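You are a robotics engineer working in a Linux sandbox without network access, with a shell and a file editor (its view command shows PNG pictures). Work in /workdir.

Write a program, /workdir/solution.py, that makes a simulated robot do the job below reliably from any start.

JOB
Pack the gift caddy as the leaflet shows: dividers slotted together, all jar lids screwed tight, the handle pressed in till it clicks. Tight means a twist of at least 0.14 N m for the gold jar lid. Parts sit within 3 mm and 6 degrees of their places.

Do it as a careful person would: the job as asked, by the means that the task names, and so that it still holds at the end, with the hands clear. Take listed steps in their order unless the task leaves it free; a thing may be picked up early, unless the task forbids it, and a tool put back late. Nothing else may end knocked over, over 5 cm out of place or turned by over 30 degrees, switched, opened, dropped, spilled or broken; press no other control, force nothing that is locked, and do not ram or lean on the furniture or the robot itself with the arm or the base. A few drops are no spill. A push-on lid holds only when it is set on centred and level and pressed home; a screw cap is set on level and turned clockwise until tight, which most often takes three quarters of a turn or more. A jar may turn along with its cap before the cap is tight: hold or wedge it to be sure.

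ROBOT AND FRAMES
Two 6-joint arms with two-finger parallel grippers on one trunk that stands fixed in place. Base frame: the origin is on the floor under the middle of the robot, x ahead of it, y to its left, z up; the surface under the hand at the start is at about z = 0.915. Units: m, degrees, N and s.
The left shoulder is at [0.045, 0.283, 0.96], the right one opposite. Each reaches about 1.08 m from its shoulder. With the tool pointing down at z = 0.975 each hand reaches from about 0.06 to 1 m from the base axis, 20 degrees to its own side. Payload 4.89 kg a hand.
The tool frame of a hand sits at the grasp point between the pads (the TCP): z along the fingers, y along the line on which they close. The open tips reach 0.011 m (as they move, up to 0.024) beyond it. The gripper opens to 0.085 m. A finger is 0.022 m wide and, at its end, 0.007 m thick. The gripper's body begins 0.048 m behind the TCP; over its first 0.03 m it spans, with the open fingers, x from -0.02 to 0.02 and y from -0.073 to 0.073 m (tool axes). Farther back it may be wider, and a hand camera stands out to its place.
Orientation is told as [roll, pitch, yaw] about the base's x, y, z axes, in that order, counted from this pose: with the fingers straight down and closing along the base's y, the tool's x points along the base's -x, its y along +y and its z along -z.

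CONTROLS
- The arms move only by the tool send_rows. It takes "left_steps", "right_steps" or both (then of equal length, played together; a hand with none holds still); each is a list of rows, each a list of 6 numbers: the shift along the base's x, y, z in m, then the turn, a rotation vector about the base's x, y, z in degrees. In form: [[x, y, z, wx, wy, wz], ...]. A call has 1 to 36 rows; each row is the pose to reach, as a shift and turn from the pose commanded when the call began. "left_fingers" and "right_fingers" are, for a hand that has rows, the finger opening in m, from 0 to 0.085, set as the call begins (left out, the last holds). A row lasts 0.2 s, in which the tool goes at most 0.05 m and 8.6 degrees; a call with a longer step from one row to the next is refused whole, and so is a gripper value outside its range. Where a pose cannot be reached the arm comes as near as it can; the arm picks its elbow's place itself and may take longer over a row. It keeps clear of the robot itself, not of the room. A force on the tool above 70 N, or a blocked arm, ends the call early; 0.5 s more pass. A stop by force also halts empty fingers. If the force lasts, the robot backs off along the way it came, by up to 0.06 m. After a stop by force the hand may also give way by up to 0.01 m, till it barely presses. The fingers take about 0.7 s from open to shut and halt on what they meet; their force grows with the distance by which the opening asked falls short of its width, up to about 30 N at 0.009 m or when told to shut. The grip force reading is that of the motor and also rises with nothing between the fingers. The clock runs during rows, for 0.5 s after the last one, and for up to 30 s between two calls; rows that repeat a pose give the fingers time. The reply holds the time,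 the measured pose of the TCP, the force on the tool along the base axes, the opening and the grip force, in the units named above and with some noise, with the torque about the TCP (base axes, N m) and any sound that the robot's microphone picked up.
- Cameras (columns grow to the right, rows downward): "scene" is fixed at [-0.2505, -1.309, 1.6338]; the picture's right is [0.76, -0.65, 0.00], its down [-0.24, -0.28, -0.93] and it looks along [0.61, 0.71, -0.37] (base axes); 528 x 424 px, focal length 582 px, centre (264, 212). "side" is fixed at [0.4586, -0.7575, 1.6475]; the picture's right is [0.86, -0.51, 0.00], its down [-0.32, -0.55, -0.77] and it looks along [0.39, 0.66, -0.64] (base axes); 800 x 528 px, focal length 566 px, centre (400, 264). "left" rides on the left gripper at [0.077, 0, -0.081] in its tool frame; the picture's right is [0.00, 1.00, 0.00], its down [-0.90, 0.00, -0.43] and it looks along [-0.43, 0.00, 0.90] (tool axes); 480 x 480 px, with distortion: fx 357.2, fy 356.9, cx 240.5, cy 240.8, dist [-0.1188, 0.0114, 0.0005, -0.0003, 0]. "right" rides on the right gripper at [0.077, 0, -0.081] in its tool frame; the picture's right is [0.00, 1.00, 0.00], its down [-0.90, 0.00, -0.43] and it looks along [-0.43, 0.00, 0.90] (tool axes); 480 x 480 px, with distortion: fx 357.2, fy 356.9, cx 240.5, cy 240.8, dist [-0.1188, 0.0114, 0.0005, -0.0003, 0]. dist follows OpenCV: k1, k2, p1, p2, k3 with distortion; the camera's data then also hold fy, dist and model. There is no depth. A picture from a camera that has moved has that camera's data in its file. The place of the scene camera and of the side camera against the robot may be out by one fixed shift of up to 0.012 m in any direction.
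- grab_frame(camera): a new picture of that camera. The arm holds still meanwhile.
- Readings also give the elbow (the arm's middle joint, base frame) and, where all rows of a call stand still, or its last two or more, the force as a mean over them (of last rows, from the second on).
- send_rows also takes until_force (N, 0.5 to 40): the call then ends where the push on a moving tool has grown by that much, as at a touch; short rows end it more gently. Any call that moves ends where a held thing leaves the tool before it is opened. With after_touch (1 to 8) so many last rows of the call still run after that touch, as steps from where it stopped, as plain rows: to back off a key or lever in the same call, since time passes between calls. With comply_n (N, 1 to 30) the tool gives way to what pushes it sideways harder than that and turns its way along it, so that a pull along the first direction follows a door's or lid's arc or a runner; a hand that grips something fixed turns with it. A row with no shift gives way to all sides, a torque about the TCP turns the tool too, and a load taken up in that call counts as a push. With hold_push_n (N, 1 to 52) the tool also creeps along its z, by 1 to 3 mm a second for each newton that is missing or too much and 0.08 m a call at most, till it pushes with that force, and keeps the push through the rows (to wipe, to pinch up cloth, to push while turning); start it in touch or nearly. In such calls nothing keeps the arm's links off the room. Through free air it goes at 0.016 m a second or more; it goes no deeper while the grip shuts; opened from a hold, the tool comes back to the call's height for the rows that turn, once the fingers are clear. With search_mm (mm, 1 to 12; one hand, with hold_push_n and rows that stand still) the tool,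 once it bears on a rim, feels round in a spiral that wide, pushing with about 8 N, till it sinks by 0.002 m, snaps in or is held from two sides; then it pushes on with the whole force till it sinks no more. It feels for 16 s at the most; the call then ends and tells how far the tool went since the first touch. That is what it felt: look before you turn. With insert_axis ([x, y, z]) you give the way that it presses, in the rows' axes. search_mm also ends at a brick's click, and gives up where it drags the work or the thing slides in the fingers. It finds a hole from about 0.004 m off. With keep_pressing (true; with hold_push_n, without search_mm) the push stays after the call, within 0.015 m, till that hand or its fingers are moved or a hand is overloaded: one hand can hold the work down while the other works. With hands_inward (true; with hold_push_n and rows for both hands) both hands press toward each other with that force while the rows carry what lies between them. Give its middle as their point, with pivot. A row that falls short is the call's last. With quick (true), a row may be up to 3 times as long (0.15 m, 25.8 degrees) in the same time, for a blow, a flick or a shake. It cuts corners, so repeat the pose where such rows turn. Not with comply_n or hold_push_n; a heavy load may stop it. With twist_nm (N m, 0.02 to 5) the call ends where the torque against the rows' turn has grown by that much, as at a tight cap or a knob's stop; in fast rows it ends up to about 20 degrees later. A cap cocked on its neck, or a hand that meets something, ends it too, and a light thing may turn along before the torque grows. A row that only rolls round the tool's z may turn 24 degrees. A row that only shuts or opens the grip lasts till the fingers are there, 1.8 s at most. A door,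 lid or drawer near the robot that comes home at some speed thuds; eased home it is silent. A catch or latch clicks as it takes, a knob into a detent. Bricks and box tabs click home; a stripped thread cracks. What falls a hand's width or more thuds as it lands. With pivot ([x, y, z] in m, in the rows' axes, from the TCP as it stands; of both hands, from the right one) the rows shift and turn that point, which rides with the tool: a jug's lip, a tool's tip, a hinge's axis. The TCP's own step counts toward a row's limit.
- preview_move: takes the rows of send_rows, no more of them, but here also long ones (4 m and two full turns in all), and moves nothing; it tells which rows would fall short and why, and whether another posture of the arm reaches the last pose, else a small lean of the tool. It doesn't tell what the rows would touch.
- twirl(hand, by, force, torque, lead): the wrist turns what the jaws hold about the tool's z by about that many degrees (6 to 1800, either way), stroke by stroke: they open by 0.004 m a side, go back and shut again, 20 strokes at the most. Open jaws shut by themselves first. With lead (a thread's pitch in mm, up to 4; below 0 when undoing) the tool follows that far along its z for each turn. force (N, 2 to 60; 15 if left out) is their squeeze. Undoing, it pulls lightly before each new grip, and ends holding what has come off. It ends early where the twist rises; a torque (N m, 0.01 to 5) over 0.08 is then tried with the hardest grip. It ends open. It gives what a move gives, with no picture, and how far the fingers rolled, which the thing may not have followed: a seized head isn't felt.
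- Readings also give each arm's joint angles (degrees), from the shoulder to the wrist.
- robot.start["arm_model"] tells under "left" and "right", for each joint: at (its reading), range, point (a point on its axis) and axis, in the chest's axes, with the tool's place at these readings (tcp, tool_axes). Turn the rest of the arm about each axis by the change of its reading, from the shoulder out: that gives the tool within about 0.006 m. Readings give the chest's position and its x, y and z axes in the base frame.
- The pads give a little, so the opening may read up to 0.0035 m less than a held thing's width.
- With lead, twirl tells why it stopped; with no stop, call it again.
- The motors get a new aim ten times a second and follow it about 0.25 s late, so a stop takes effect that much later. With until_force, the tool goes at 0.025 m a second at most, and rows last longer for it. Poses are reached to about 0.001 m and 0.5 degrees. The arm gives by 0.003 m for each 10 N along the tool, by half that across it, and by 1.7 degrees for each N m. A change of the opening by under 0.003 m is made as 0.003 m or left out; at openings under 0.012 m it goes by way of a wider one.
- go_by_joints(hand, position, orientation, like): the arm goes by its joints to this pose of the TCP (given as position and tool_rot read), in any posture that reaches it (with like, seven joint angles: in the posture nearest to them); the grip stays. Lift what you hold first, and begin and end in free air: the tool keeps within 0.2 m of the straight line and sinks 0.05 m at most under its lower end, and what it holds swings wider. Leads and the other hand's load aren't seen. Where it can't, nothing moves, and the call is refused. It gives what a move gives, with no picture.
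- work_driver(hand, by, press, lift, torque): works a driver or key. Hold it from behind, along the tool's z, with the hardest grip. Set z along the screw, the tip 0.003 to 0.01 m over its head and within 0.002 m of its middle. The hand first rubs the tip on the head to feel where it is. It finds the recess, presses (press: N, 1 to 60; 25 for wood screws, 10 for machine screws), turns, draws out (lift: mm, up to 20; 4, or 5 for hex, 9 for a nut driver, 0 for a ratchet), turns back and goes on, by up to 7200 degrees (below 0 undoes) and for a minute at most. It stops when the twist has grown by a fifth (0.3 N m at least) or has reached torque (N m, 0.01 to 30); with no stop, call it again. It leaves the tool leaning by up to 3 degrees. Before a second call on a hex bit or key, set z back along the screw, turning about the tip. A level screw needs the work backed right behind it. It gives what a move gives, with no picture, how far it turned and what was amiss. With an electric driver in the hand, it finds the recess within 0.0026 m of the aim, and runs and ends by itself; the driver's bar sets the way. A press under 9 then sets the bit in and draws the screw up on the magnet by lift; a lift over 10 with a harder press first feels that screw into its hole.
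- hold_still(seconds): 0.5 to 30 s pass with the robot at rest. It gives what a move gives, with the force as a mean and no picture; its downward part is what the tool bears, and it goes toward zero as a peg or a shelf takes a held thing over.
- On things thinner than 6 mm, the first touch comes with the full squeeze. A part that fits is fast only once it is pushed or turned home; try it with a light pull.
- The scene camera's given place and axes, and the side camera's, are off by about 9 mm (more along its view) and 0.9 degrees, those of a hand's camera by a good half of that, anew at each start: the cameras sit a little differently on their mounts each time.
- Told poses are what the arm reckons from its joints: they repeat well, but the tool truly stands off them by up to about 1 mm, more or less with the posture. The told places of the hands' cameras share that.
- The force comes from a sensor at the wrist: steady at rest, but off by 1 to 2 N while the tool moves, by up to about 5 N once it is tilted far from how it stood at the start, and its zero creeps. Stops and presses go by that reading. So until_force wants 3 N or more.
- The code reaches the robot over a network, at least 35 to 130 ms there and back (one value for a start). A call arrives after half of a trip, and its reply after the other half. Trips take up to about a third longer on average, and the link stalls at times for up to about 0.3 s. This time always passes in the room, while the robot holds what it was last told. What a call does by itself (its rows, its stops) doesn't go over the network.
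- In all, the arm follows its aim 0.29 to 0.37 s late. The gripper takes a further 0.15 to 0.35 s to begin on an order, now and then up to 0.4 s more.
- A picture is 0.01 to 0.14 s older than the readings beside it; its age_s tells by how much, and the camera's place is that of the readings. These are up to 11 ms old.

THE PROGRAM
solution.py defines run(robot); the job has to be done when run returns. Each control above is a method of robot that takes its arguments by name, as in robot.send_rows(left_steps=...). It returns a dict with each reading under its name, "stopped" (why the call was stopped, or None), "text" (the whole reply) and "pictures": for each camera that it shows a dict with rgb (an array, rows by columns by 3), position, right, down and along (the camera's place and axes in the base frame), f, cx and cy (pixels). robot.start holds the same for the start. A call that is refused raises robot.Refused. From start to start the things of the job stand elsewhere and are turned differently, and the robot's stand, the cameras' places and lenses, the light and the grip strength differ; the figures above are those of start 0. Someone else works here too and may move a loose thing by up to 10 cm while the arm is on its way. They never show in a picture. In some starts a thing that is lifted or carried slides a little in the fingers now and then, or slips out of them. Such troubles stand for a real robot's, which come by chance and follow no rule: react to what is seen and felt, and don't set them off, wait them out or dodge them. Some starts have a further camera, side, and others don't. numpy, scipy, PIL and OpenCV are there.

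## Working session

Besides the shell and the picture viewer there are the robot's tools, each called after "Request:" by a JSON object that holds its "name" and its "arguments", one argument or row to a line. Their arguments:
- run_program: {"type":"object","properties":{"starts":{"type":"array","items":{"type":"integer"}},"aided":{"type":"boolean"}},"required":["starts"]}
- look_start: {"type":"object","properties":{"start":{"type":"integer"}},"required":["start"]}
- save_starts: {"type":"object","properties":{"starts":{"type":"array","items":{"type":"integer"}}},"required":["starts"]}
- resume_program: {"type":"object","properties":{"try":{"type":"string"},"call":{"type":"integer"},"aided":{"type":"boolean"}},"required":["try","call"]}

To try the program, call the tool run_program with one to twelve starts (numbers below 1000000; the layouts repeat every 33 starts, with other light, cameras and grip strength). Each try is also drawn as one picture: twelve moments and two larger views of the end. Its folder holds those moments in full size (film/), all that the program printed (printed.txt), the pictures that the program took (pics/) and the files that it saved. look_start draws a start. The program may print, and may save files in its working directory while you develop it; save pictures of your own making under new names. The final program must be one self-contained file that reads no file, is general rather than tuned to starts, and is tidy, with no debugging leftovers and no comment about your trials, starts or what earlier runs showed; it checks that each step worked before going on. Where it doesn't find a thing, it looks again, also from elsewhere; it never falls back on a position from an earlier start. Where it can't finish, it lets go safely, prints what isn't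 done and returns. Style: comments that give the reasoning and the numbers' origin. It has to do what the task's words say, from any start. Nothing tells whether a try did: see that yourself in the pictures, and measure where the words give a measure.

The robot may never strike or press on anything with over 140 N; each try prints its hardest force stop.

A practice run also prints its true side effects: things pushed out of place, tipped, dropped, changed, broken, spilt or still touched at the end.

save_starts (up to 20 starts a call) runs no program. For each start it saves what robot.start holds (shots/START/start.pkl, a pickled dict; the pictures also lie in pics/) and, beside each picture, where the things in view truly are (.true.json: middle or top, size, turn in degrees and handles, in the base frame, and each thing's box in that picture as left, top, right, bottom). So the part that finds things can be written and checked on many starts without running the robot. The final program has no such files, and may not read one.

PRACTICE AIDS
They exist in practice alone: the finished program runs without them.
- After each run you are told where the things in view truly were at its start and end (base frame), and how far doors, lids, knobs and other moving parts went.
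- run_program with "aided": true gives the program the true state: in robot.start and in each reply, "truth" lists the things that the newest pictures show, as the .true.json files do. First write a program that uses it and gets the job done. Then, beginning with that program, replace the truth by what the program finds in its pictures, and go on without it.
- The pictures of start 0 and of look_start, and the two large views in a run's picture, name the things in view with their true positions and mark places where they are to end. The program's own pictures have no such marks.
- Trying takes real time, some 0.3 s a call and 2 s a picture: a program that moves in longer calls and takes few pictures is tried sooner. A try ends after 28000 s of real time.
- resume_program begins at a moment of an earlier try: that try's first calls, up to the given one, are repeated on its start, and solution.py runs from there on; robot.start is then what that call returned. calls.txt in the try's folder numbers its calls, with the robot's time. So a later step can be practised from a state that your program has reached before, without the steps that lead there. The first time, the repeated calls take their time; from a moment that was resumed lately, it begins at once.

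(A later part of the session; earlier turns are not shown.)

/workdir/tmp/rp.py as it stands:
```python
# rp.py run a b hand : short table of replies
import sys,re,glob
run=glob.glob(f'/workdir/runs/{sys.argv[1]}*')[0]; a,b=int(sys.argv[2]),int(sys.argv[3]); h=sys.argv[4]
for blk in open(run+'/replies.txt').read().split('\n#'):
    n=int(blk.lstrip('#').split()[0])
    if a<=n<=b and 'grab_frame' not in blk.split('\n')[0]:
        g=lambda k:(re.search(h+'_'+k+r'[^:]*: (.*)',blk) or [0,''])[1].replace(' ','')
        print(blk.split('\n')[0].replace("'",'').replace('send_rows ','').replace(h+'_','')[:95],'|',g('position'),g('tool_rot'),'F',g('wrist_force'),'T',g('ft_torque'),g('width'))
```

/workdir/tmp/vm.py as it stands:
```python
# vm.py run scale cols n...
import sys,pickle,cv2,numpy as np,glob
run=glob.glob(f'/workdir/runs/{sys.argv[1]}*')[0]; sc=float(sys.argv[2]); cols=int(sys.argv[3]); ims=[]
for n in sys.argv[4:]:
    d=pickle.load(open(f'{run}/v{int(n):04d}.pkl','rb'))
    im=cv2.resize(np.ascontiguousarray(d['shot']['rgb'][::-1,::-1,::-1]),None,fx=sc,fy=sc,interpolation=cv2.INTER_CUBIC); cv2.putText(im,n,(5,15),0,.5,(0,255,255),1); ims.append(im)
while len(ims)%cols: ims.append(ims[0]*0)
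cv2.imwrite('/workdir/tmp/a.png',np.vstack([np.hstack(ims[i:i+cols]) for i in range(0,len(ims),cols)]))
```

```bash
cd /workdir; for s in 131 136; do awk -F'[# ]' '$2>=62 && $2<=82' runs/033_start$s/log.txt | grep -v -e STOP -e caddy -e rivals | cut -c1-120; python tmp/rp.py 033_start$s 63 67 left | cut -c1-140; done; awk -F'[# ]' '$2>=676' runs/033_start131/log.txt | grep -v -e STOP -e caddy -e rivals | cut -c1-120; python tmp/vm.py 033_start131 0.8 4 $(ls runs/033_start131/v*.pkl | sed 's/.*v0*\([0-9]*\).pkl/\1/' | awk '$1>62 && $1<68 || $1>684 && $1<716' | head -8)
```

```text
#62 ==== step 2 t 142.9000 cpu 33
#62 plan long divider 1.0100 left [99. -0. -0.  0.] [-90.   0.  -0.   0.] 0
#65 hover long divider r=0.80 [0.8807 0.4588 0.924 ] 99.0 t0.0 
#67 TROUBLE Trouble('the way to the long divider is blocked') t 152.8000
#76  long divider r=0.62 [0.8802 0.4576 0.924 ] -81.0 t0.0 
#76 plan long divider 6.2200 left [99.  8.  1. -0.] [-90.  -8.   0.   0.] 0
#79 hover long divider r=0.80 [0.8811 0.4566 0.924 ] -81.1 t0.0 
63 {steps: 16, fingers: 0.019} | [0.8797,0.4582,1.0905] [0.0,0.2,99.0] F [0.5,-0.1,0.1] T [0.01,0.06,0.0] 0.0192
64 {steps: 2, fingers: 0.019} | [0.8799,0.458,1.0716] [0.0,0.2,99.0] F [-0.3,-0.7,0.6] T [0.1,-0.03,0.02] 0.0192
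66 {steps: 2, fingers: 0.019} | [0.8799,0.458,1.0717] [0.0,0.2,99.0] F [-0.3,-0.9,0.4] T [0.12,-0.03,0.02] 0.0192
67 {steps: 6, until_force: 5} | [0.8801,0.458,1.0171] [-0.1,0.2,99.0] F [0.1,-0.4,0.0] T [0.08,0.01,0.03] 0.0196
#62 ==== step 2 t 136.9000 cpu 33
#62 plan long divider 0.8600 left [99. -0. -0.  0.] [-90.  -0.   0.   0.] 0
#65 hover long divider r=0.55 [0.8788 0.5937 0.924 ] 98.9 t0.0 
#67 TROUBLE Trouble('the way to the long divider is blocked') t 147.7000
#76  long divider r=0.43 [0.8788 0.5935 0.924 ] -81.1 t0.0 
#76 plan long divider 5.9500 left [99.  8.  1. -0.] [-90.  -8.   0.   0.] 0
#79 hover long divider r=0.57 [0.879  0.5937 0.9241] -81.1 t0.0 
63 {steps: 20, fingers: 0.019} | [0.878,0.5927,1.0897] [-3.9,-0.5,99.2] F [0.1,-0.3,-0.2] T [0.06,-0.02,0.04] 0.0192
64 {steps: 2, fingers: 0.019} | [0.8784,0.5928,1.0713] [-1.8,-0.2,99.2] F [-0.1,-0.1,-0.5] T [0.03,-0.02,0.03] 0.0192
66 {steps: 2, fingers: 0.019} | [0.8783,0.5927,1.0717] [-1.9,-0.2,99.2] F [-0.2,-0.2,-0.4] T [0.03,-0.03,0.03] 0.0192
67 {steps: 6, until_force: 5} | [0.8792,0.5928,1.0091] [-0.3,-0.1,99.2] F [-0.3,-0.4,-0.1] T [0.07,-0.01,0.02] 0.0192
#676 packed lid 1 r=0.66 [ 0.6163 -0.0575  0.9808] 48.9 t0.1 
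#676 seat error [-0.3753  0.7681  0.    ] 0.0000
#676 ==== step 23 t 1653.9000 cpu 91
#678 packed lid 2 r=0.60 [0.617  0.0035 0.9812] 74.2 t0.1 
#678 seat error [-0.1419  1.179   0.    ] 0.0000
#678 ==== step 24 t 1655.4000 cpu 91
#680 packed lid 3 r=0.62 [0.6174 0.0632 0.981 ] 8.8 t0.1 
#680 seat error [0.3715 0.9677 0.    ] 0.0000
#680 ==== step 25 t 1656.9000 cpu 91
#680 plan handle 4.0400 right [-87.   1. -10.   0.] [90.  0. 10. -0.] 0
#684 hover handle r=0.59 [ 0.969  -0.3575  0.9241] 93.4 t0.0 
#688 grip handle 0.0120 t 1677.4000
#693 held handle r=0.57 [-0.7 -2.6 -0.1]
#693 held handle r=0.57 [0.5863 0.0331 1.0663] -90.3 t0.1 
#697 down [ 0.1239 -0.2475  8.739 ] [ 0.1 -0.2  2.3]
#698 first [ 0.1239 -0.0475  8.639 ] [-0.9 -1.7 11.1] [ 0.18  0.   -0.01]
#703 TROUBLE Trouble('the handle does not lie in its forks') t 1719.6000
#712  handle r=0.52 [0.5865 0.0328 1.0403] 89.2 t2.1 
#712 plan handle 0.9600 left [-91.   2.   1.  -0.] [-90.   0.   0.  -0.] 0
#714 hover handle r=0.56 [0.5868 0.0321 1.0426] 89.8 t6.2 
#718 grip handle 0.0120 t 1764.7000
#722 held handle r=0.75 [0.  0.9 0.7]
#722 held handle r=0.75 [0.5875 0.0321 1.0633] 89.7 t0.3 
#726 down [0.599  0.2311 1.5827] [0.6 0.5 1.8]
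#727 first [0.799  0.1311 1.4827] [-0.2  1.   9.2] [-0.08  0.06 -0.03]
#732 top [-0.0884 -0.4824  3.5611] [ 0.7 -0.2  1.8]
#733 pressed 20 [ 0.0116 -0.4824  3.1611] [-0.9  1.5 18.8] False
#734   SOUND heard: snap
#734 pressed 35 [-0.4884  0.0176  2.1611] [-2.1  2.7 35.9] True
#738 packed handle r=0.55 [0.586  0.0316 1.032 ] 90.1 t0.1 
#738 seat error [0.2248 0.1636 0.    ] 0.1152
#738 ==== step 26 t 1806.5000 cpu 107
```

View /workdir/tmp/a.png

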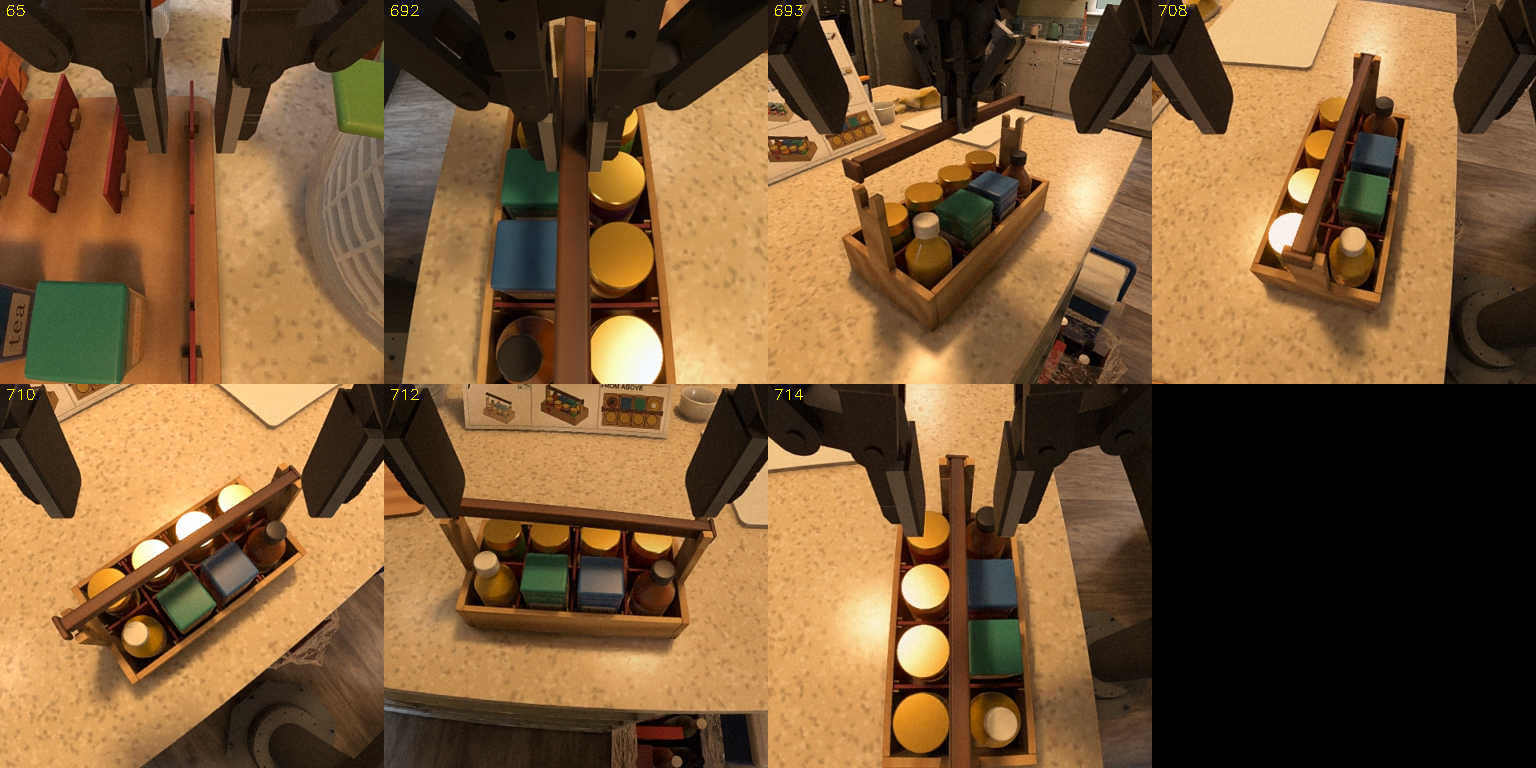

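```bash
cd /workdir && ls && wc -l dev/*.py && cat build.sh
```

```text
build.sh
dev
dev_backup_017
dev_backup_019
dev_backup_021
dev_backup_024
dev_backup_027
dev_backup_030
dev_backup_032
lg.sh
pics
runs
shots
solution.py
start0
sum.sh
tmp
    69 dev/offline.py
   306 dev/p10_motion.py
   193 dev/p20_view.py
   157 dev/p30_shapes.py
   114 dev/p40_fit.py
   150 dev/p50_search.py
   157 dev/p60_parts.py
   317 dev/p70_scene.py
   259 dev/p80_hands.py
   277 dev/p90_job.py
     1 dev/x0.py
    26 dev/x1.py
    13 dev/x10.py
     2 dev/x11.py
    38 dev/x2.py
    17 dev/x3.py
    51 dev/x4.py
    55 dev/x5.py
     5 dev/x6.py
     8 dev/x7.py
     6 dev/x8.py
     2 dev/x9.py
    41 dev/x_base.py
    54 dev/x_collect.py
    83 dev/z_dev.py
  2401 total
#!/bin/bash
# build.sh [final | LAST [RESUME] [EXTRA]]
cd /workdir
if [ "$1" = final ]; then cat dev/p[0-9]*.py | grep -v -E '^\s*(say|note)\(' | python -c "import sys,re;print(re.sub(r'\n{4,}','\n\n\n',sys.stdin.read()).strip())" > solution.py; else
(cat dev/p[0-9]*.py; echo "LAST=${1:-99}; RESUME='$2'"; cat dev/z_dev.py; [ -n "$3" ] && cat $3) > solution.py; fi
python -c "import ast;ast.parse(open('solution.py').read())"
```

```bash
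cd /workdir && cat dev/p80_hands.py
```

```text
# ---------------------------------------------------------------------------------------------
# Taking, carrying and setting down
# ---------------------------------------------------------------------------------------------

LOW = BOARD + 0.025         # a load this high passes the board's clips and the tray's edge
WRIST = vec(0, 0, -0.08)    # the widest part of the hand, in the tool frame
TIGHT = 35.0                # the cost of a plan whose fingers have to push something 6 mm aside

Plan = namedtuple("Plan", "arm hold goal")


class Hands(Scene):
    def obstacles(self, *but):
        return np.concatenate([np.zeros((0, 3))] + [o.solid() for o in self.known() if o not in but])

    def room(self, arm, pose, width, points, floor=COUNTER):
        """Distance from the hand and the wrist at a pose to the nearest of the points, or 4 mm more
        than to the floor, whose height is known well. The wrist's housing is 0.066 m in radius."""
        hand = hand_shape(round(1000 * width))
        near = pose.local(points[np.linalg.norm(points - pose([0, 0, -0.05]), axis=1) < 0.135])
        gaps = [pose(hand.hull)[:, 2].min() - floor + 0.004, *hand.distance(near)]
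        for end in arm.posture(pose)[2] if slant(pose) > 30 else ():
            gaps.append(np.linalg.norm(points - end, axis=1).min(initial=end[2] - COUNTER) - 0.066 - 0.015)
        return min(gaps)

    def crowding(self, *args):
        """A cost that starts where less than 6 mm of room are left."""
        return (max(0.006 - self.room(*args), 0) / 0.002) ** 2

    def plan(self, part, holds, goals, arms=None, limit=TIGHT):
        """Chooses the arm, the hold and one of the part's equivalent goals: within reach, as upright
        as may be, and with room for the hand both where it is taken and where it is let go.
        Gives None if that costs more than the limit."""
        points, floor = self.obstacles(part, part.jar), min(part.lowest(part.pose), BOARD)
        takes, ends = [], {}
        for arm, hold in itertools.product(arms or self.arms.values(), holds):
            at = part.pose @ hold.pose
            if slant(at) < 65.5 and arm.reaches(at) and arm.reaches(at.moved(0.025 * UP)):
                shy = sum(12 * np.exp(-np.sum((at(WRIST) - p) ** 2) / 0.05 ** 2) for p in part.blocked)
                awkward = (arm.posture(at)[1] / 100) ** 2 + (4 * at.R[2, 1]) ** 2 + 3 * (arm is not self.arm_for(at.p))
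                takes.append((hold.cost + shy + awkward + slant(at) / 8, arm, hold))
        best = limit, None, None, None
        downs = np.array([goal.R[2] for goal in goals])
        for cost, arm, hold in sorted(takes, key=lambda take: take[0]):
            if cost < best[0]:
                cost += self.crowding(arm, part.pose @ hold.pose, hold.width + 0.016, points, floor)
            # Only a part that is handed over ends up in a level hand.
            for k in np.flatnonzero(downs @ hold.pose.R[:, 2] < (0.1 if holds is part.passes else -0.5)) if cost < best[0] else ():
                at = goals[k] @ hold.pose
                key = arm.name, *np.round(at.p, 3), *np.round(at.R.ravel(), 2)     # round parts repeat them
                if key not in ends:
                    reached = arm.reaches(at) and arm.reaches(at.moved(0.1 * UP))
                    ends[key] = ((arm.posture(at)[1] / 130) ** 2 + (slant(at) / 30) ** 2
                                 + self.crowding(arm, at, hold.width + 0.006, points) if reached else np.inf)
                best = min(best, (cost + ends[key], arm, hold, goals[k]), key=lambda b: b[0])
        say(best[1] and ("plan", part.name, round(best[0], 2), best[1].name, np.round(np.r_[yaw_and_lean((part.pose @ best[2].pose).R)]), np.round(np.r_[yaw_and_lean((best[3] @ best[2].pose).R)]), round(best[3].tilt)))
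        return Plan(*best[1:]) if best[1] else None

    def travel(self, arm, goal, fingers=None):
        """Takes the empty hand up, across and down."""
        if np.linalg.norm((goal.p - arm.p)[:2]) > 0.01 or arm.aim.gap(goal)[1] > 10:
            self.rise(arm)
            arm.go(arm.within_reach(goal.moved(max(OVER_ALL - goal.p[2], 0) * UP)), fingers=fingers)
        if arm.aim.gap(goal)[0] > 0.001 or arm.aim.gap(goal)[1] > 1:
            arm.go(goal, fingers=fingers)

    def carry(self, arm, place, by=None):
        """Takes the load to a place, by way of another if one is given, and only as high as the
        things on the way call for, so that a slip would be a short fall."""
        part, points = arm.load, self.obstacles(arm.load)
        goal, turned = place @ arm.held.inverse, (by or place) @ arm.held.inverse

        def at_height(pose, z):
            return arm.within_reach(Pose([*pose.p[:2], z], pose.R))

        def clear(pose):
            at = pose @ arm.held
            near = at.local(points[np.linalg.norm(points - at(part.body.middle), axis=1) < part.body.radius + 0.02])
            return min([1.0, *part.body.distance(near)]) > 0.012 and self.room(arm, pose, arm.gripped, points, BOARD) > 0.008

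        def needed(pose):
            z = pose.p[2] + LOW - part.lowest(pose @ arm.held)
            while not clear(at_height(pose, z)) and z < OVER_ALL + 0.08:
                z += 0.005
            return z

        # It turns only after a third of the way, clear of what stands behind the parts.
        stops = [arm.aim, arm.aim.moved((turned.p - arm.aim.p) / 3), turned] + [goal] * (by is not None)
        stops = [Pose([*stop.p[:2], arm.aim.p[2]], stop.R) for stop in stops]
        track = [arm.aim] + [pose for a, b in zip(stops, stops[1:]) for pose in arm.line(a, b, step=0.025)]
        heights = [needed(pose) for pose in track]
        corners = [arm.aim, *[at_height(pose, max(heights[max(k - 1, 0):k + 2])) for k, pose in enumerate(track)], goal]
        poses = []
        for a, b in zip(corners, corners[1:]):
            steep = abs(a.p[2] - b.p[2]) > 0.012
            poses += arm.line(a, b, step=0.016) if steep or a.gap(b)[1] > 8 or a.gap(b)[0] > 0.04 else [b]
        arm.arrive(goal, arm.follow(poses))

    def grip(self, arm, part, hold):
        """Comes down on the part along the fingers and shuts them."""
        at, down = part.pose @ hold.pose, part.pose.R @ hold.pose.R[:, 2]
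        # A flat divider leaves the tips only 3 mm, so they feel for what it lies on. With one end
        # on the board, that may be 9 mm from where the pictures put it.
        flat = part.slim and any(hold is edge for edge in part.passes)
        last = at.moved(-0.01 * flat * down)
        arm.fingers(hold.width + 0.016)
        if arm.feel(at.moved(-0.025 * down), 0.02, 5) is not None or (arm.feel(last, 0.004) or 0) > 0.002:
            part.blocked.append(at(WRIST))
            raise Trouble(f"the way to the {part.name} is blocked")
        if flat:
            late = tip_reach(hold.width) - tip_reach(hold.width + 0.016)        # what they stretch by in shutting
            arm.feel(at.moved((late + 0.012) * down), 0.001)
            say("floor", (arm.p - at.p) * 1000)
            arm.go(arm.pose.moved(-(late - 0.0005) * down))
        # Asking for 9 mm less gives the full squeeze; an edge gets the least there is.
        asked = max(hold.width - (0.004 if flat else 0.012), 0)
        arm.gripped = arm.fingers(asked)
        say("grip", part.name, arm.gripped, "t", self.link.reply["t"])
        if not max(hold.width - 0.0045, asked + 0.0012) < arm.gripped < hold.width + 0.003:
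            arm.fingers(hold.width + 0.016)
            part.blocked.append(at(WRIST))
            raise Trouble(f"the {part.name} could not be gripped")
        arm.load, arm.held, part.origin = part, arm.pose.inverse @ part.pose, part.pose
        # The pads draw the part into their middle and square to them.
        square = hold.pose.inverse
        if any(hold is usual for usual in part.holds) and part.shape is HANDLE:
            square = Pose(square.p * [1, 0, 1], tool(yaw_and_lean(hold.pose.R)[0]).T)
        arm.held = square.moved((arm.held.p - square.p) * [0, 0, not flat])

    def take(self, part, plan, giver=None):
        """Grips the part as planned, after a fresh look at it."""
        if plan is None:
            raise Trouble(f"there is no room to take the {part.name}")
        arm, hold, _ = plan
        if not giver and (part.pose.p - self.other(arm).p)[1] * arm.side < 0.3:
            self.stand_aside(self.other(arm))
        at = part.pose @ hold.pose
        over = at.moved(max(0.1, OVER_ALL - 0.025 - at.p[2]) * UP)
        self.travel(arm, arm.within_reach(over.moved(-0.025 * at.R[:, 2] * [1, 1, 0])), hold.width + 0.016)
        # One view tells height and tilt poorly, so these are kept unless the part leans on something.
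        rise, tilt = (0.0002, 0.05) if np.abs(part.pose.R[2]).max() > 0.9995 else (0.002, 3)
        if giver:
            pose = self.confirm(arm, part, arm.picture(), (0.005, 0.005, rise, tilt, tilt, 4), [self.hand_cover(giver)])
        else:
            pose = self.confirm(arm, part, arm.picture(), (0.003, 0.003, rise, tilt, tilt, 2))
        if pose is None:
            raise Trouble(f"the {part.name} is not where it was")
        if part.slim and pose.tilt < 35:
            pose = pose.moved((part.pose.p - pose.p) @ pose.R[:, 0] * pose.R[:, 0])     # nor does it show its ends well
        part.pose = pose
        self.grip(arm, part, hold)
        part.mirages, part.blocked = [], []
        return plan

    def release(self, arm):
        """Opens the fingers by 3 mm a side, which fits between the packed parts, and backs off."""
        arm.let_go(max(arm.gripped + 0.007, 0.014))
        arm.go(arm.pose.moved(-0.025 * arm.R[:, 2]), step=0.01)

    def set_down(self, arm, place):
        """Sets the load down on the counter or the board and lets go of it there."""
        self.carry(arm, place.moved((LOW + 0.005 - COUNTER) * UP))
        goal = place @ arm.held.inverse
        spare = goal(hand_shape(round(1000 * arm.gripped)).hull)[:, 2].min() - COUNTER - 0.002
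        if arm.feel(goal.moved(max(0.006, -spare) * UP), 0.005) is None:
            arm.feel(goal.moved(max(-0.012, -spare) * UP), 0.0015)
        self.release(arm)
        self.rise(arm)

    def see_load(self, arm, views):
        """Measures how the load sits in the hand. The pads leave it free only to slide between
        them and to swing about the line on which they close. The pictures tell that to about
        2 mm and 2.5 degrees (1 degree for a long part), so less than that counts as nothing."""
        part, more = arm.load, [self.hand_cover(arm)]
        pads = Pose(arm.pose([0, 0, tip_reach(arm.width) - 0.007]), arm.R)
        pose, rating = self.rate_widely(part, part.pose, views, (0.001, 0.0003, 0.005, 0.1, 6, 0.1), more, pads, 12)
        if part.slim:
            pose = lengthwise(part.shape, pose, views, self.covers(part, pose) + more, 0.012)
        if rating < 0.12:
            raise Trouble(f"the {part.name} does not sit right in the hand")
        change = pose @ part.pose.inverse
        (x, _, z), swing = pads.local(change(pads.p)), rotvec(change.R) @ arm.R[:, 1]
        say("held", part.name, f"r={rating:.2f}", np.round([1000 * x, 1000 * z, swing], 1))
        if abs(swing) > (1.3 if part.slim else 3.5) or np.hypot(x, z) > 0.003:
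            part.pose = varied(part.pose, pads, vec(x, 0, z, 0, swing, 0))
        elif part.slim:
            part.pose = varied(part.pose, pads, vec(x, 0, z, 0, 0, 0))
        note(part, part.pose, rating, "held")
        arm.held = arm.pose.inverse @ part.pose

    def free_spot(self, arm, part):
        """The nearest place with room all round on the arm's side of the bare strip of counter."""
        points = self.obstacles(part)
        spots = [vec(x, arm.side * y, COUNTER) for x in (0.56, 0.62) for y in (0.26, 0.32, 0.38)]
        return min(spots, key=lambda spot: np.linalg.norm(spot - part.pose.p)
                   + 10 * max(0.1 - np.linalg.norm(points - spot, axis=1).min(), 0))

    def set_right(self, part):
        """Sets a part that cannot be packed as it lies on its foot at a free spot. The hand turns it
        by 120 degrees at most, so from upside down it is laid or toppled onto its side first, and
        a lid is only brought to where there is room to take it for a hand-over."""
        nearer = self.arm_for(part.pose.p)
        halfway = {LID: (180,), HANDLE: (45,), LONG: (30, 150), SHORT: (30, 150)}.get(part.shape, (90,))
        for angle, arm in itertools.product((0, *halfway), (nearer, self.other(nearer))):
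            spot = self.free_spot(arm, part) + 0.008 * UP * bool(angle)
            goals = [Pose(spot, about_z(yaw)) @ part.tipped(angle) @ spin
                     for yaw in range(0, 360, 20) for spin in part.spins()[:None if angle % 180 else 1]]
            plan = self.plan(part, part.rescues, goals, [arm])
            if plan:
                break
        arm, _, goal = self.take(part, plan)
        self.set_down(arm, goal)
        if angle:
            self.find(part)
        else:
            part.pose = Pose([*part.pose.p[:2], COUNTER], about_z(part.pose.yaw))

    def meetings(self, part, giver):
        """Where a part is handed over: beside the caddy, within reach of the taking hand from above,
        and high enough for the wrist of the giving hand, which is level, to clear the counter.
        A lid that lay upside down is still tipped by 40 degrees there, toward the taking arm."""
        if part.slim:       # the second place brings a hold on its far end within the giver's reach
            meetings = [Pose([0.57, -giver.side * y, 1.10], about_z(90)) for y in (0.2, 0.16)]
        else:
            meetings = [Pose([0.57, giver.side * 0.2, 1.10], about_z(-giver.side * 55) @ turn([0, 40, 0]))]
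        return [meeting @ spin for meeting in meetings for spin in part.spins()]

    def hand_over(self, part, plan, goals):
        """Turns a flat divider or a lid that lies upside down further than one hand can."""
        giver, _, meeting = self.take(part, plan)
        level = meeting @ giver.held.inverse
        self.stand_aside(self.other(giver))
        self.carry(giver, Pose(level.p, tool(yaw_and_lean(level.R)[0])) @ giver.held)
        giver.go(level)
        # The taking fingers close across the giving ones, and on a divider's other half.
        given = part.pose.inverse @ giver.pose
        holds = [hold for hold in part.holds if abs(hold.pose.R[:, 1] @ given.R[:, 1]) < 0.2
                 and (not part.slim or hold.pose.p[0] * np.sign(given.p[0]) < -0.02)]
        plan = self.take(part, self.plan(part, holds, goals, [self.other(giver)]), giver)
        giver.let_go(giver.gripped + 0.018)
        giver.go(giver.aim.moved(-0.08 * giver.R[:, 2]), step=0.02)
        giver.go(Pose(giver.aim.p + [0, giver.side * 0.3, 0.08], giver.aim.R))
        self.stand_aside(giver)
        part.origin = Pose(self.free_spot(plan.arm, part), about_z(part.pose.yaw))
        return plan

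    def pick_up(self, part, goals):
        """Gets the part into a hand the right way up for one of the goals, however it lies."""
        for _ in range(3):
            plan, giver = self.plan(part, part.holds, goals), self.arm_for(part.pose.p)
            if plan:
                break
            plan = part.passes and part.pose.tilt > 60 and self.plan(part, part.passes, self.meetings(part, giver), [giver])
            if plan:
                return self.hand_over(part, plan, goals)
            self.set_right(part)
        return self.take(part, plan or None)
```

```bash
cd /workdir && cat dev/p90_job.py | head -420
```

```text
# ---------------------------------------------------------------------------------------------
# The job
# ---------------------------------------------------------------------------------------------

class Job(Hands):
    def fetch_caddy(self):
        """Brings the caddy to where both arms reach it. Its heart is turned away from the robot, which
        puts the jars' row next to the tray: jars and lids then need not pass over anything."""
        caddy, goal = self.caddy, Pose(WORK_SPOT, about_z(90))
        arm = self.take(caddy, self.plan(caddy, caddy.holds, [goal])).arm
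        hold = arm.held.inverse
        arm.go(arm.pose.moved(0.02 * UP), step=0.01)
        # It is turned only once it is well clear of the leaflet and the parts.
        arm.go(Pose(WORK_SPOT + 0.02 * UP, caddy.pose.R) @ hold, step=0.02)
        arm.go(goal.moved(0.02 * UP) @ hold)
        arm.feel(goal.moved(-0.002 * UP) @ hold, 0.002, 6)
        self.release(arm)
        self.rise(arm)
        self.watch(self.other(arm), WORK_SPOT)
        view = self.other(arm).picture()
        caddy.pose, rating = self.rate_widely(caddy, goal, [view], (0.005, 0.005, 0.001, 0.1, 0.1, 3), [self.hand_cover(arm)], tries=6)
        note(caddy, caddy.pose, rating, "placed")
        if rating < caddy.enough or self.heart_first(caddy.pose, [view]) is not caddy.pose:
            raise Trouble("the caddy is not at the work spot the right way round")

    def doorstep(self, part, place):
        """Where a load comes to before it goes in over the caddy's far wall, the shortest way to
        its place; None for one that is over the caddy already."""
        caddy = self.caddy.pose
        if (np.abs(caddy.local(part.pose.p)[:2]) < CADDY.hi.max(0)[:2]).all():
            return None
        away = caddy.R[:, 1] * np.sign(caddy.R[0, 1])
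        return place.moved((CADDY.hi[:, 1].max() + 0.02 - ((place(part.body.hull) - caddy.p) @ away).min()) * away)

    def line_up(self, arm, seat, wait):
        """Takes the load to where it waits over its seat, and corrects for how it and the caddy
        are seen there. Gives the pose of the tool with the load seated."""
        part = arm.load
        for _ in range(3):
            place = self.caddy.pose @ seat @ wait
            if np.linalg.norm((part.pose.p - place.p)[:2]) > 0.02:
                if (arm.p - place.p)[1] * arm.side > 0.05:
                    self.watch(self.other(arm), place.p)
                else:
                    self.stand_aside(self.other(arm))
                self.carry(arm, place, self.doorstep(part, place))
            else:
                arm.go(place @ arm.held.inverse, step=0.01)
            self.see_load(arm, self.see_caddy(arm, place.p, both=True))
            miss, twist = part.pose.gap(self.caddy.pose @ seat @ wait)
            if miss < 0.005 and twist < 3:
                break
        arm.go(self.caddy.pose @ seat @ wait @ arm.held.inverse)
        return self.caddy.pose @ seat @ arm.held.inverse

    def lower(self, arm, home, slack, force):
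        """Feels the load down to its seat, and tells whether it got there. Where it stops on an
        edge more than `slack` short of that, it is tried again 1.5 mm to each side."""
        x, y, _ = 0.0015 * (home @ arm.held).R.T
        for shift in (0 * x, x, -x, y, -y):
            aim = home.moved(shift)
            if shift.any():
                arm.go(arm.aim.moved(0.004 * UP))
            arm.go(Pose([*aim.p[:2], arm.aim.p[2]], aim.R))
            if arm.p[2] < aim.p[2] + slack + 0.006 or arm.feel(aim.moved((slack + 0.003) * UP), 0.003, force) is None:
                arm.feel(aim.moved(-0.006 * UP), 0.001, force)
            say("down", (arm.p - home.p) * 1000, arm.force)
            if arm.p[2] - home.p[2] < slack:
                return True
        return False

    def put(self, part):
        """Takes a part to its seat and leaves it there. Gives the arm that did it."""
        # How high it waits (the caddy's rim is 42 mm over its floor, a fork 18 mm deep), how far
        # short of its seat it may stop, and the push that tells. A lid meets its thread 2 mm up,
        # and its jar's rim 9.5 mm up; the handle meets its catches 5 mm up; the dividers rub in their slots.
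        height, slack, force = {LID: (0.025, 0.0065, 4), HANDLE: (0.03, 0.009, 5), LONG: (0.056, 0.004, 7),
                                SHORT: (0.056, 0.004, 7)}.get(part.shape, (0.056, 0.005, 4))
        shift = (self.caddy.pose.local(part.jar.pose.p) - part.jar.seat.p) * [1, 1, 0] if part.jar else 0
        goals = [self.caddy.pose @ seat.moved(shift) for seat in part.seats()]
        arm, _, goal = self.pick_up(part, goals)
        self.link.snapped = False
        seat = self.caddy.pose.inverse @ goal
        for _ in range(3):
            # The long divider has only 1 mm to spare between the uprights, so it comes in askew.
            home = self.line_up(arm, seat, Pose(height * UP, about_z(35 if part.shape is LONG else 0)))
            if part.shape is LONG:
                arm.go(home.moved(0.05 * UP).turned([0, 0, 13], self.caddy.pose.p))
                arm.path(home.moved(0.047 * UP), sweep_step=1.5, until_force=5)
            if self.lower(arm, home, slack, force):
                if part.shape in (LID, HANDLE):
                    arm.press(10)       # sets it level
                    say("first", (arm.p - home.p) * 1000, arm.force, arm.torque)
                self.release(arm)
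                part.pose, part.packed = self.caddy.pose @ seat, True
                return arm
            arm.go(Pose([*arm.aim.p[:2], home.p[2] + height], arm.aim.R), step=0.005)
        raise Trouble(f"the {part.name} does not go down to its place")

    def tighten(self, arm, lid):
        """Screws the lid down with the finger tips on its top. The push holds the jar fast on the
        caddy's floor, and no finger has to pass between the jar and its neighbours."""
        width, points = 0.028, self.obstacles(lid, lid.jar)
        top = vec(*lid.pose.p[:2], (self.caddy.pose @ lid.seat).p[2] + LID.height + tip_reach(width))
        free = [yaw for yaw in range(-120, 121, 10) if arm.reaches(Pose(top, tool(yaw)))
                and self.room(arm, Pose(top, tool(yaw)), width, points) > 0.004]
        span, first = max(((next(n for n in range(0, 110, 10) if yaw - n - 10 not in free or n == 100), yaw)
                           for yaw in free), default=(0, 0))
        if span < 20:
            raise Trouble(f"there is no room to turn {lid.name}")
        start = Pose(top, tool(first))
        self.travel(arm, start.moved(0.03 * UP), width)
        for _ in range(int(700 / span) + 3):
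            arm.go(start.moved(0.009 * UP), fingers=width)
            if arm.feel(start.moved(-0.007 * UP), 0.001) is None or arm.p[2] > top[2] + 0.0048:
                lid.packed = lid.turned > 0
                raise Trouble(f"{lid.name} does not sit on its jar")
            say("touch", (arm.p - top) * 1000)
            # The thread starts under a light push. The jar's foot holds about 0.009 N m for each
            # newton of push, and 0.2 N m is asked for, to be well over the task's 0.14.
            force = 14 if lid.turned < 140 else 32 if lid.turned < 420 else 45
            stopped = arm.press(force, span, twist_nm=0.2)
            stroke = first - yaw_and_lean(arm.R)[0]
            lid.turned += stroke
            say("stroke", (arm.p - top) * 1000, stroke, arm.force, arm.width)
            arm.go(arm.pose.moved(0.008 * UP), step=0.004)
            if stopped and stroke < 10 and lid.turned > 140:        # a fresh stroke gets nowhere
                lid.tight = True
                return
        raise Trouble(f"{lid.name} does not get tight")

    def press_home(self, arm, handle):
        """Presses on the middle of the handle with shut fingers, harder each time, till it clicks."""
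        yaws = sorted((self.caddy.pose.yaw + k for k in (0, 180)), key=lambda yaw: abs(wrap(yaw - yaw_and_lean(arm.R)[0])))
        top = Pose(self.caddy.pose(handle.seat.p + 0.014 * UP) + tip_reach(0) * UP, tool(yaws[0]))
        self.travel(arm, top.moved(0.03 * UP), 0)
        if arm.feel(top.moved(-0.004 * UP), 0.001) is None or arm.p[2] > top.p[2] + 0.009:
            handle.packed = False
            raise Trouble("the handle does not lie in its forks")
        say("top", (arm.p - top.p) * 1000, arm.force)
        for force in (20, 35, 52):              # push fits take up to 45 N
            if not self.link.snapped:
                arm.press(force)
                say("pressed", force, (arm.p - top.p) * 1000, arm.force, self.link.snapped)
        arm.go(arm.pose.moved(0.02 * UP), step=0.004)
        if not self.link.snapped:
            raise Trouble("the handle has not clicked")

    def inspect(self, arm, part):
        """Looks at a packed part from nearly straight above. That it is down on the floor has been
        felt; what the picture tells well is its place across the floor and its turn."""
        # The camera, 77 mm beside the fingers, looks toward the caddy's middle to see most of it.
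        outward = part.seat.p[0] if abs(part.seat.p[0]) > 0.05 else arm.R[:, 0] @ self.caddy.pose.R[:, 0]
        R = tool(self.caddy.pose.yaw + (180 if outward > 0 else 0))
        self.travel(arm, Pose([*(part.pose.p - 0.045 * R[:, 0])[:2], max(OVER_ALL, part.pose.p[2] + 0.12)], R), OPEN)
        own = self.see_caddy(arm, part.pose.p, both=False)[0]
        pose = self.confirm(arm, part, own, (0.003, 0.003, 0.001, 0.1, 0.1, 3))
        if pose is None:
            part.packed = part.turned > 0
            raise Trouble(f"the {part.name} is not at its place")
        part.pose = Pose([*pose.p[:2], (self.caddy.pose @ part.seat).p[2]], about_z(pose.yaw))

    def settle(self, arm, part):
        """Checks the part at its place. The picture is good to about 0.7 mm, so from 1.8 of the
        task's 3 mm on, the part is slid back; where the fingers have to squeeze past other parts
        for that, only from 2.7 mm on. The slots and forks leave the long parts no such play."""
        for slides in range(5):
            self.inspect(arm, part)
            goal = min((self.caddy.pose @ seat for seat in part.seats()), key=lambda seat: seat.gap(part.pose)[1])
            goal = Pose(goal.p, goal.R if part.period else part.pose.R)
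            miss, twist = part.pose.gap(goal)
            say("seat error", (part.pose.p - goal.p) * 1000, twist)
            if part.slim or (miss < 0.0018 and twist < 3.5):
                return
            within = miss < 0.0027 and twist < 5.4
            plan = slides < 4 and self.plan(part, part.holds, [goal], [arm], 6 if within else TIGHT)
            if not plan and within:
                return
            if not plan:
                raise Trouble(f"the {part.name} does not stay at its place")
            self.travel(arm, (part.pose @ plan.hold.pose).moved(0.04 * UP))
            self.grip(arm, part, plan.hold)
            arm.go(goal @ plan.hold.pose, step=0.001)
            self.release(arm)
            if part.jar:
                part.jar.pose = Pose([*goal.p[:2], part.jar.pose.p[2]], part.jar.pose.R)

    def work_on(self, part):
        if not self.caddy.sure:
            self.find(self.caddy)
        if not (part.sure or part.packed):
            self.find(part)
        if part is self.caddy:
            return self.fetch_caddy()
        if part.packed:
            arm = self.arms["right"]
            self.stand_aside(self.other(arm))
        else:
            arm = self.put(part)
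        if part.shape is LID and not part.tight:
            self.inspect(arm, part)
            self.tighten(arm, part)
        if part.shape is HANDLE and not self.link.snapped:
            self.press_home(arm, part)
        return self.settle(arm, part)

    def free_hands(self):
        """Puts back what a hand still holds, and takes both hands up."""
        for arm in self.arms.values():
            with contextlib.suppress(Trouble):
                if arm.load and not arm.load.packed:
                    self.set_down(arm, arm.load.origin)
            with contextlib.suppress(Trouble):
                if arm.load:        # it is let go only where it rests on something
                    arm.feel(arm.pose.moved(-0.2 * UP), 0.004)
                    self.release(arm)
            with contextlib.suppress(Trouble):
                if arm.p[2] < OVER_ALL - 0.002:
                    arm.fingers(arm.width + 0.007)
                    self.rise(arm)
            with contextlib.suppress(Trouble):
                if arm.p[2] < OVER_ALL - 0.002:     # where the robot itself is in the way, this leads out
                    arm.feel(arm.aside, 0.02, 10)

    def persist(self, work, *args):
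        """Does a step, and after a mishap frees the hands and starts it over. Gives what went wrong
        last, or None once it has worked. Pictures with nothing to fit to raise a ValueError."""
        for _ in range(6):
            try:
                work(*args)
                return None
            except (Trouble, ValueError) as trouble:
                fault = str(trouble)
                say("TROUBLE", repr(trouble), "t", self.link.reply["t"])
                self.free_hands()
                for part in args:
                    part.sure = False
        return fault

    def attempt(self, part):
        """Works on a part, provided that what it rests on is done."""
        lacking = [o.name for o in (self.caddy, part.jar) if o and o is not part and not o.done]
        part.fault = f"the {lacking[0]} is not at its place" if lacking else self.persist(self.work_on, part)
        part.done = part.fault is None

    def begin(self):
        for arm in self.arms.values():
            self.calibrate(arm)
        for _ in range(3):      # loads are carried low, so all that stands in their way has to be known
            if not all(part.sure for part in [self.caddy, *self.parts]):
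                self.survey()

    def sequence(self):
        """The leaflet's order. Before the handle covers them, all that later parts may have nudged
        are checked once more."""
        *contents, handle = self.parts
        again = [part for part in contents[:-1] if part.shape in (TIN, BOTTLE, LID)]
        return [self.caddy, *contents, *again, handle]

    def end(self):
        for arm in self.arms.values():
            self.persist(lambda: self.stand_aside(arm))
        undone = [f"{part.name} ({part.fault})" for part in [self.caddy, *self.parts] if not part.done]
        print("Not done: " + "; ".join(undone) if undone else "The caddy is packed.")


def run(robot):
    job = Job(robot)
    fault = job.persist(job.begin)
    if fault:
        print(f"Nothing is packed: {fault}")
    else:
        for part in job.sequence():
            job.attempt(part)
        job.end()
```

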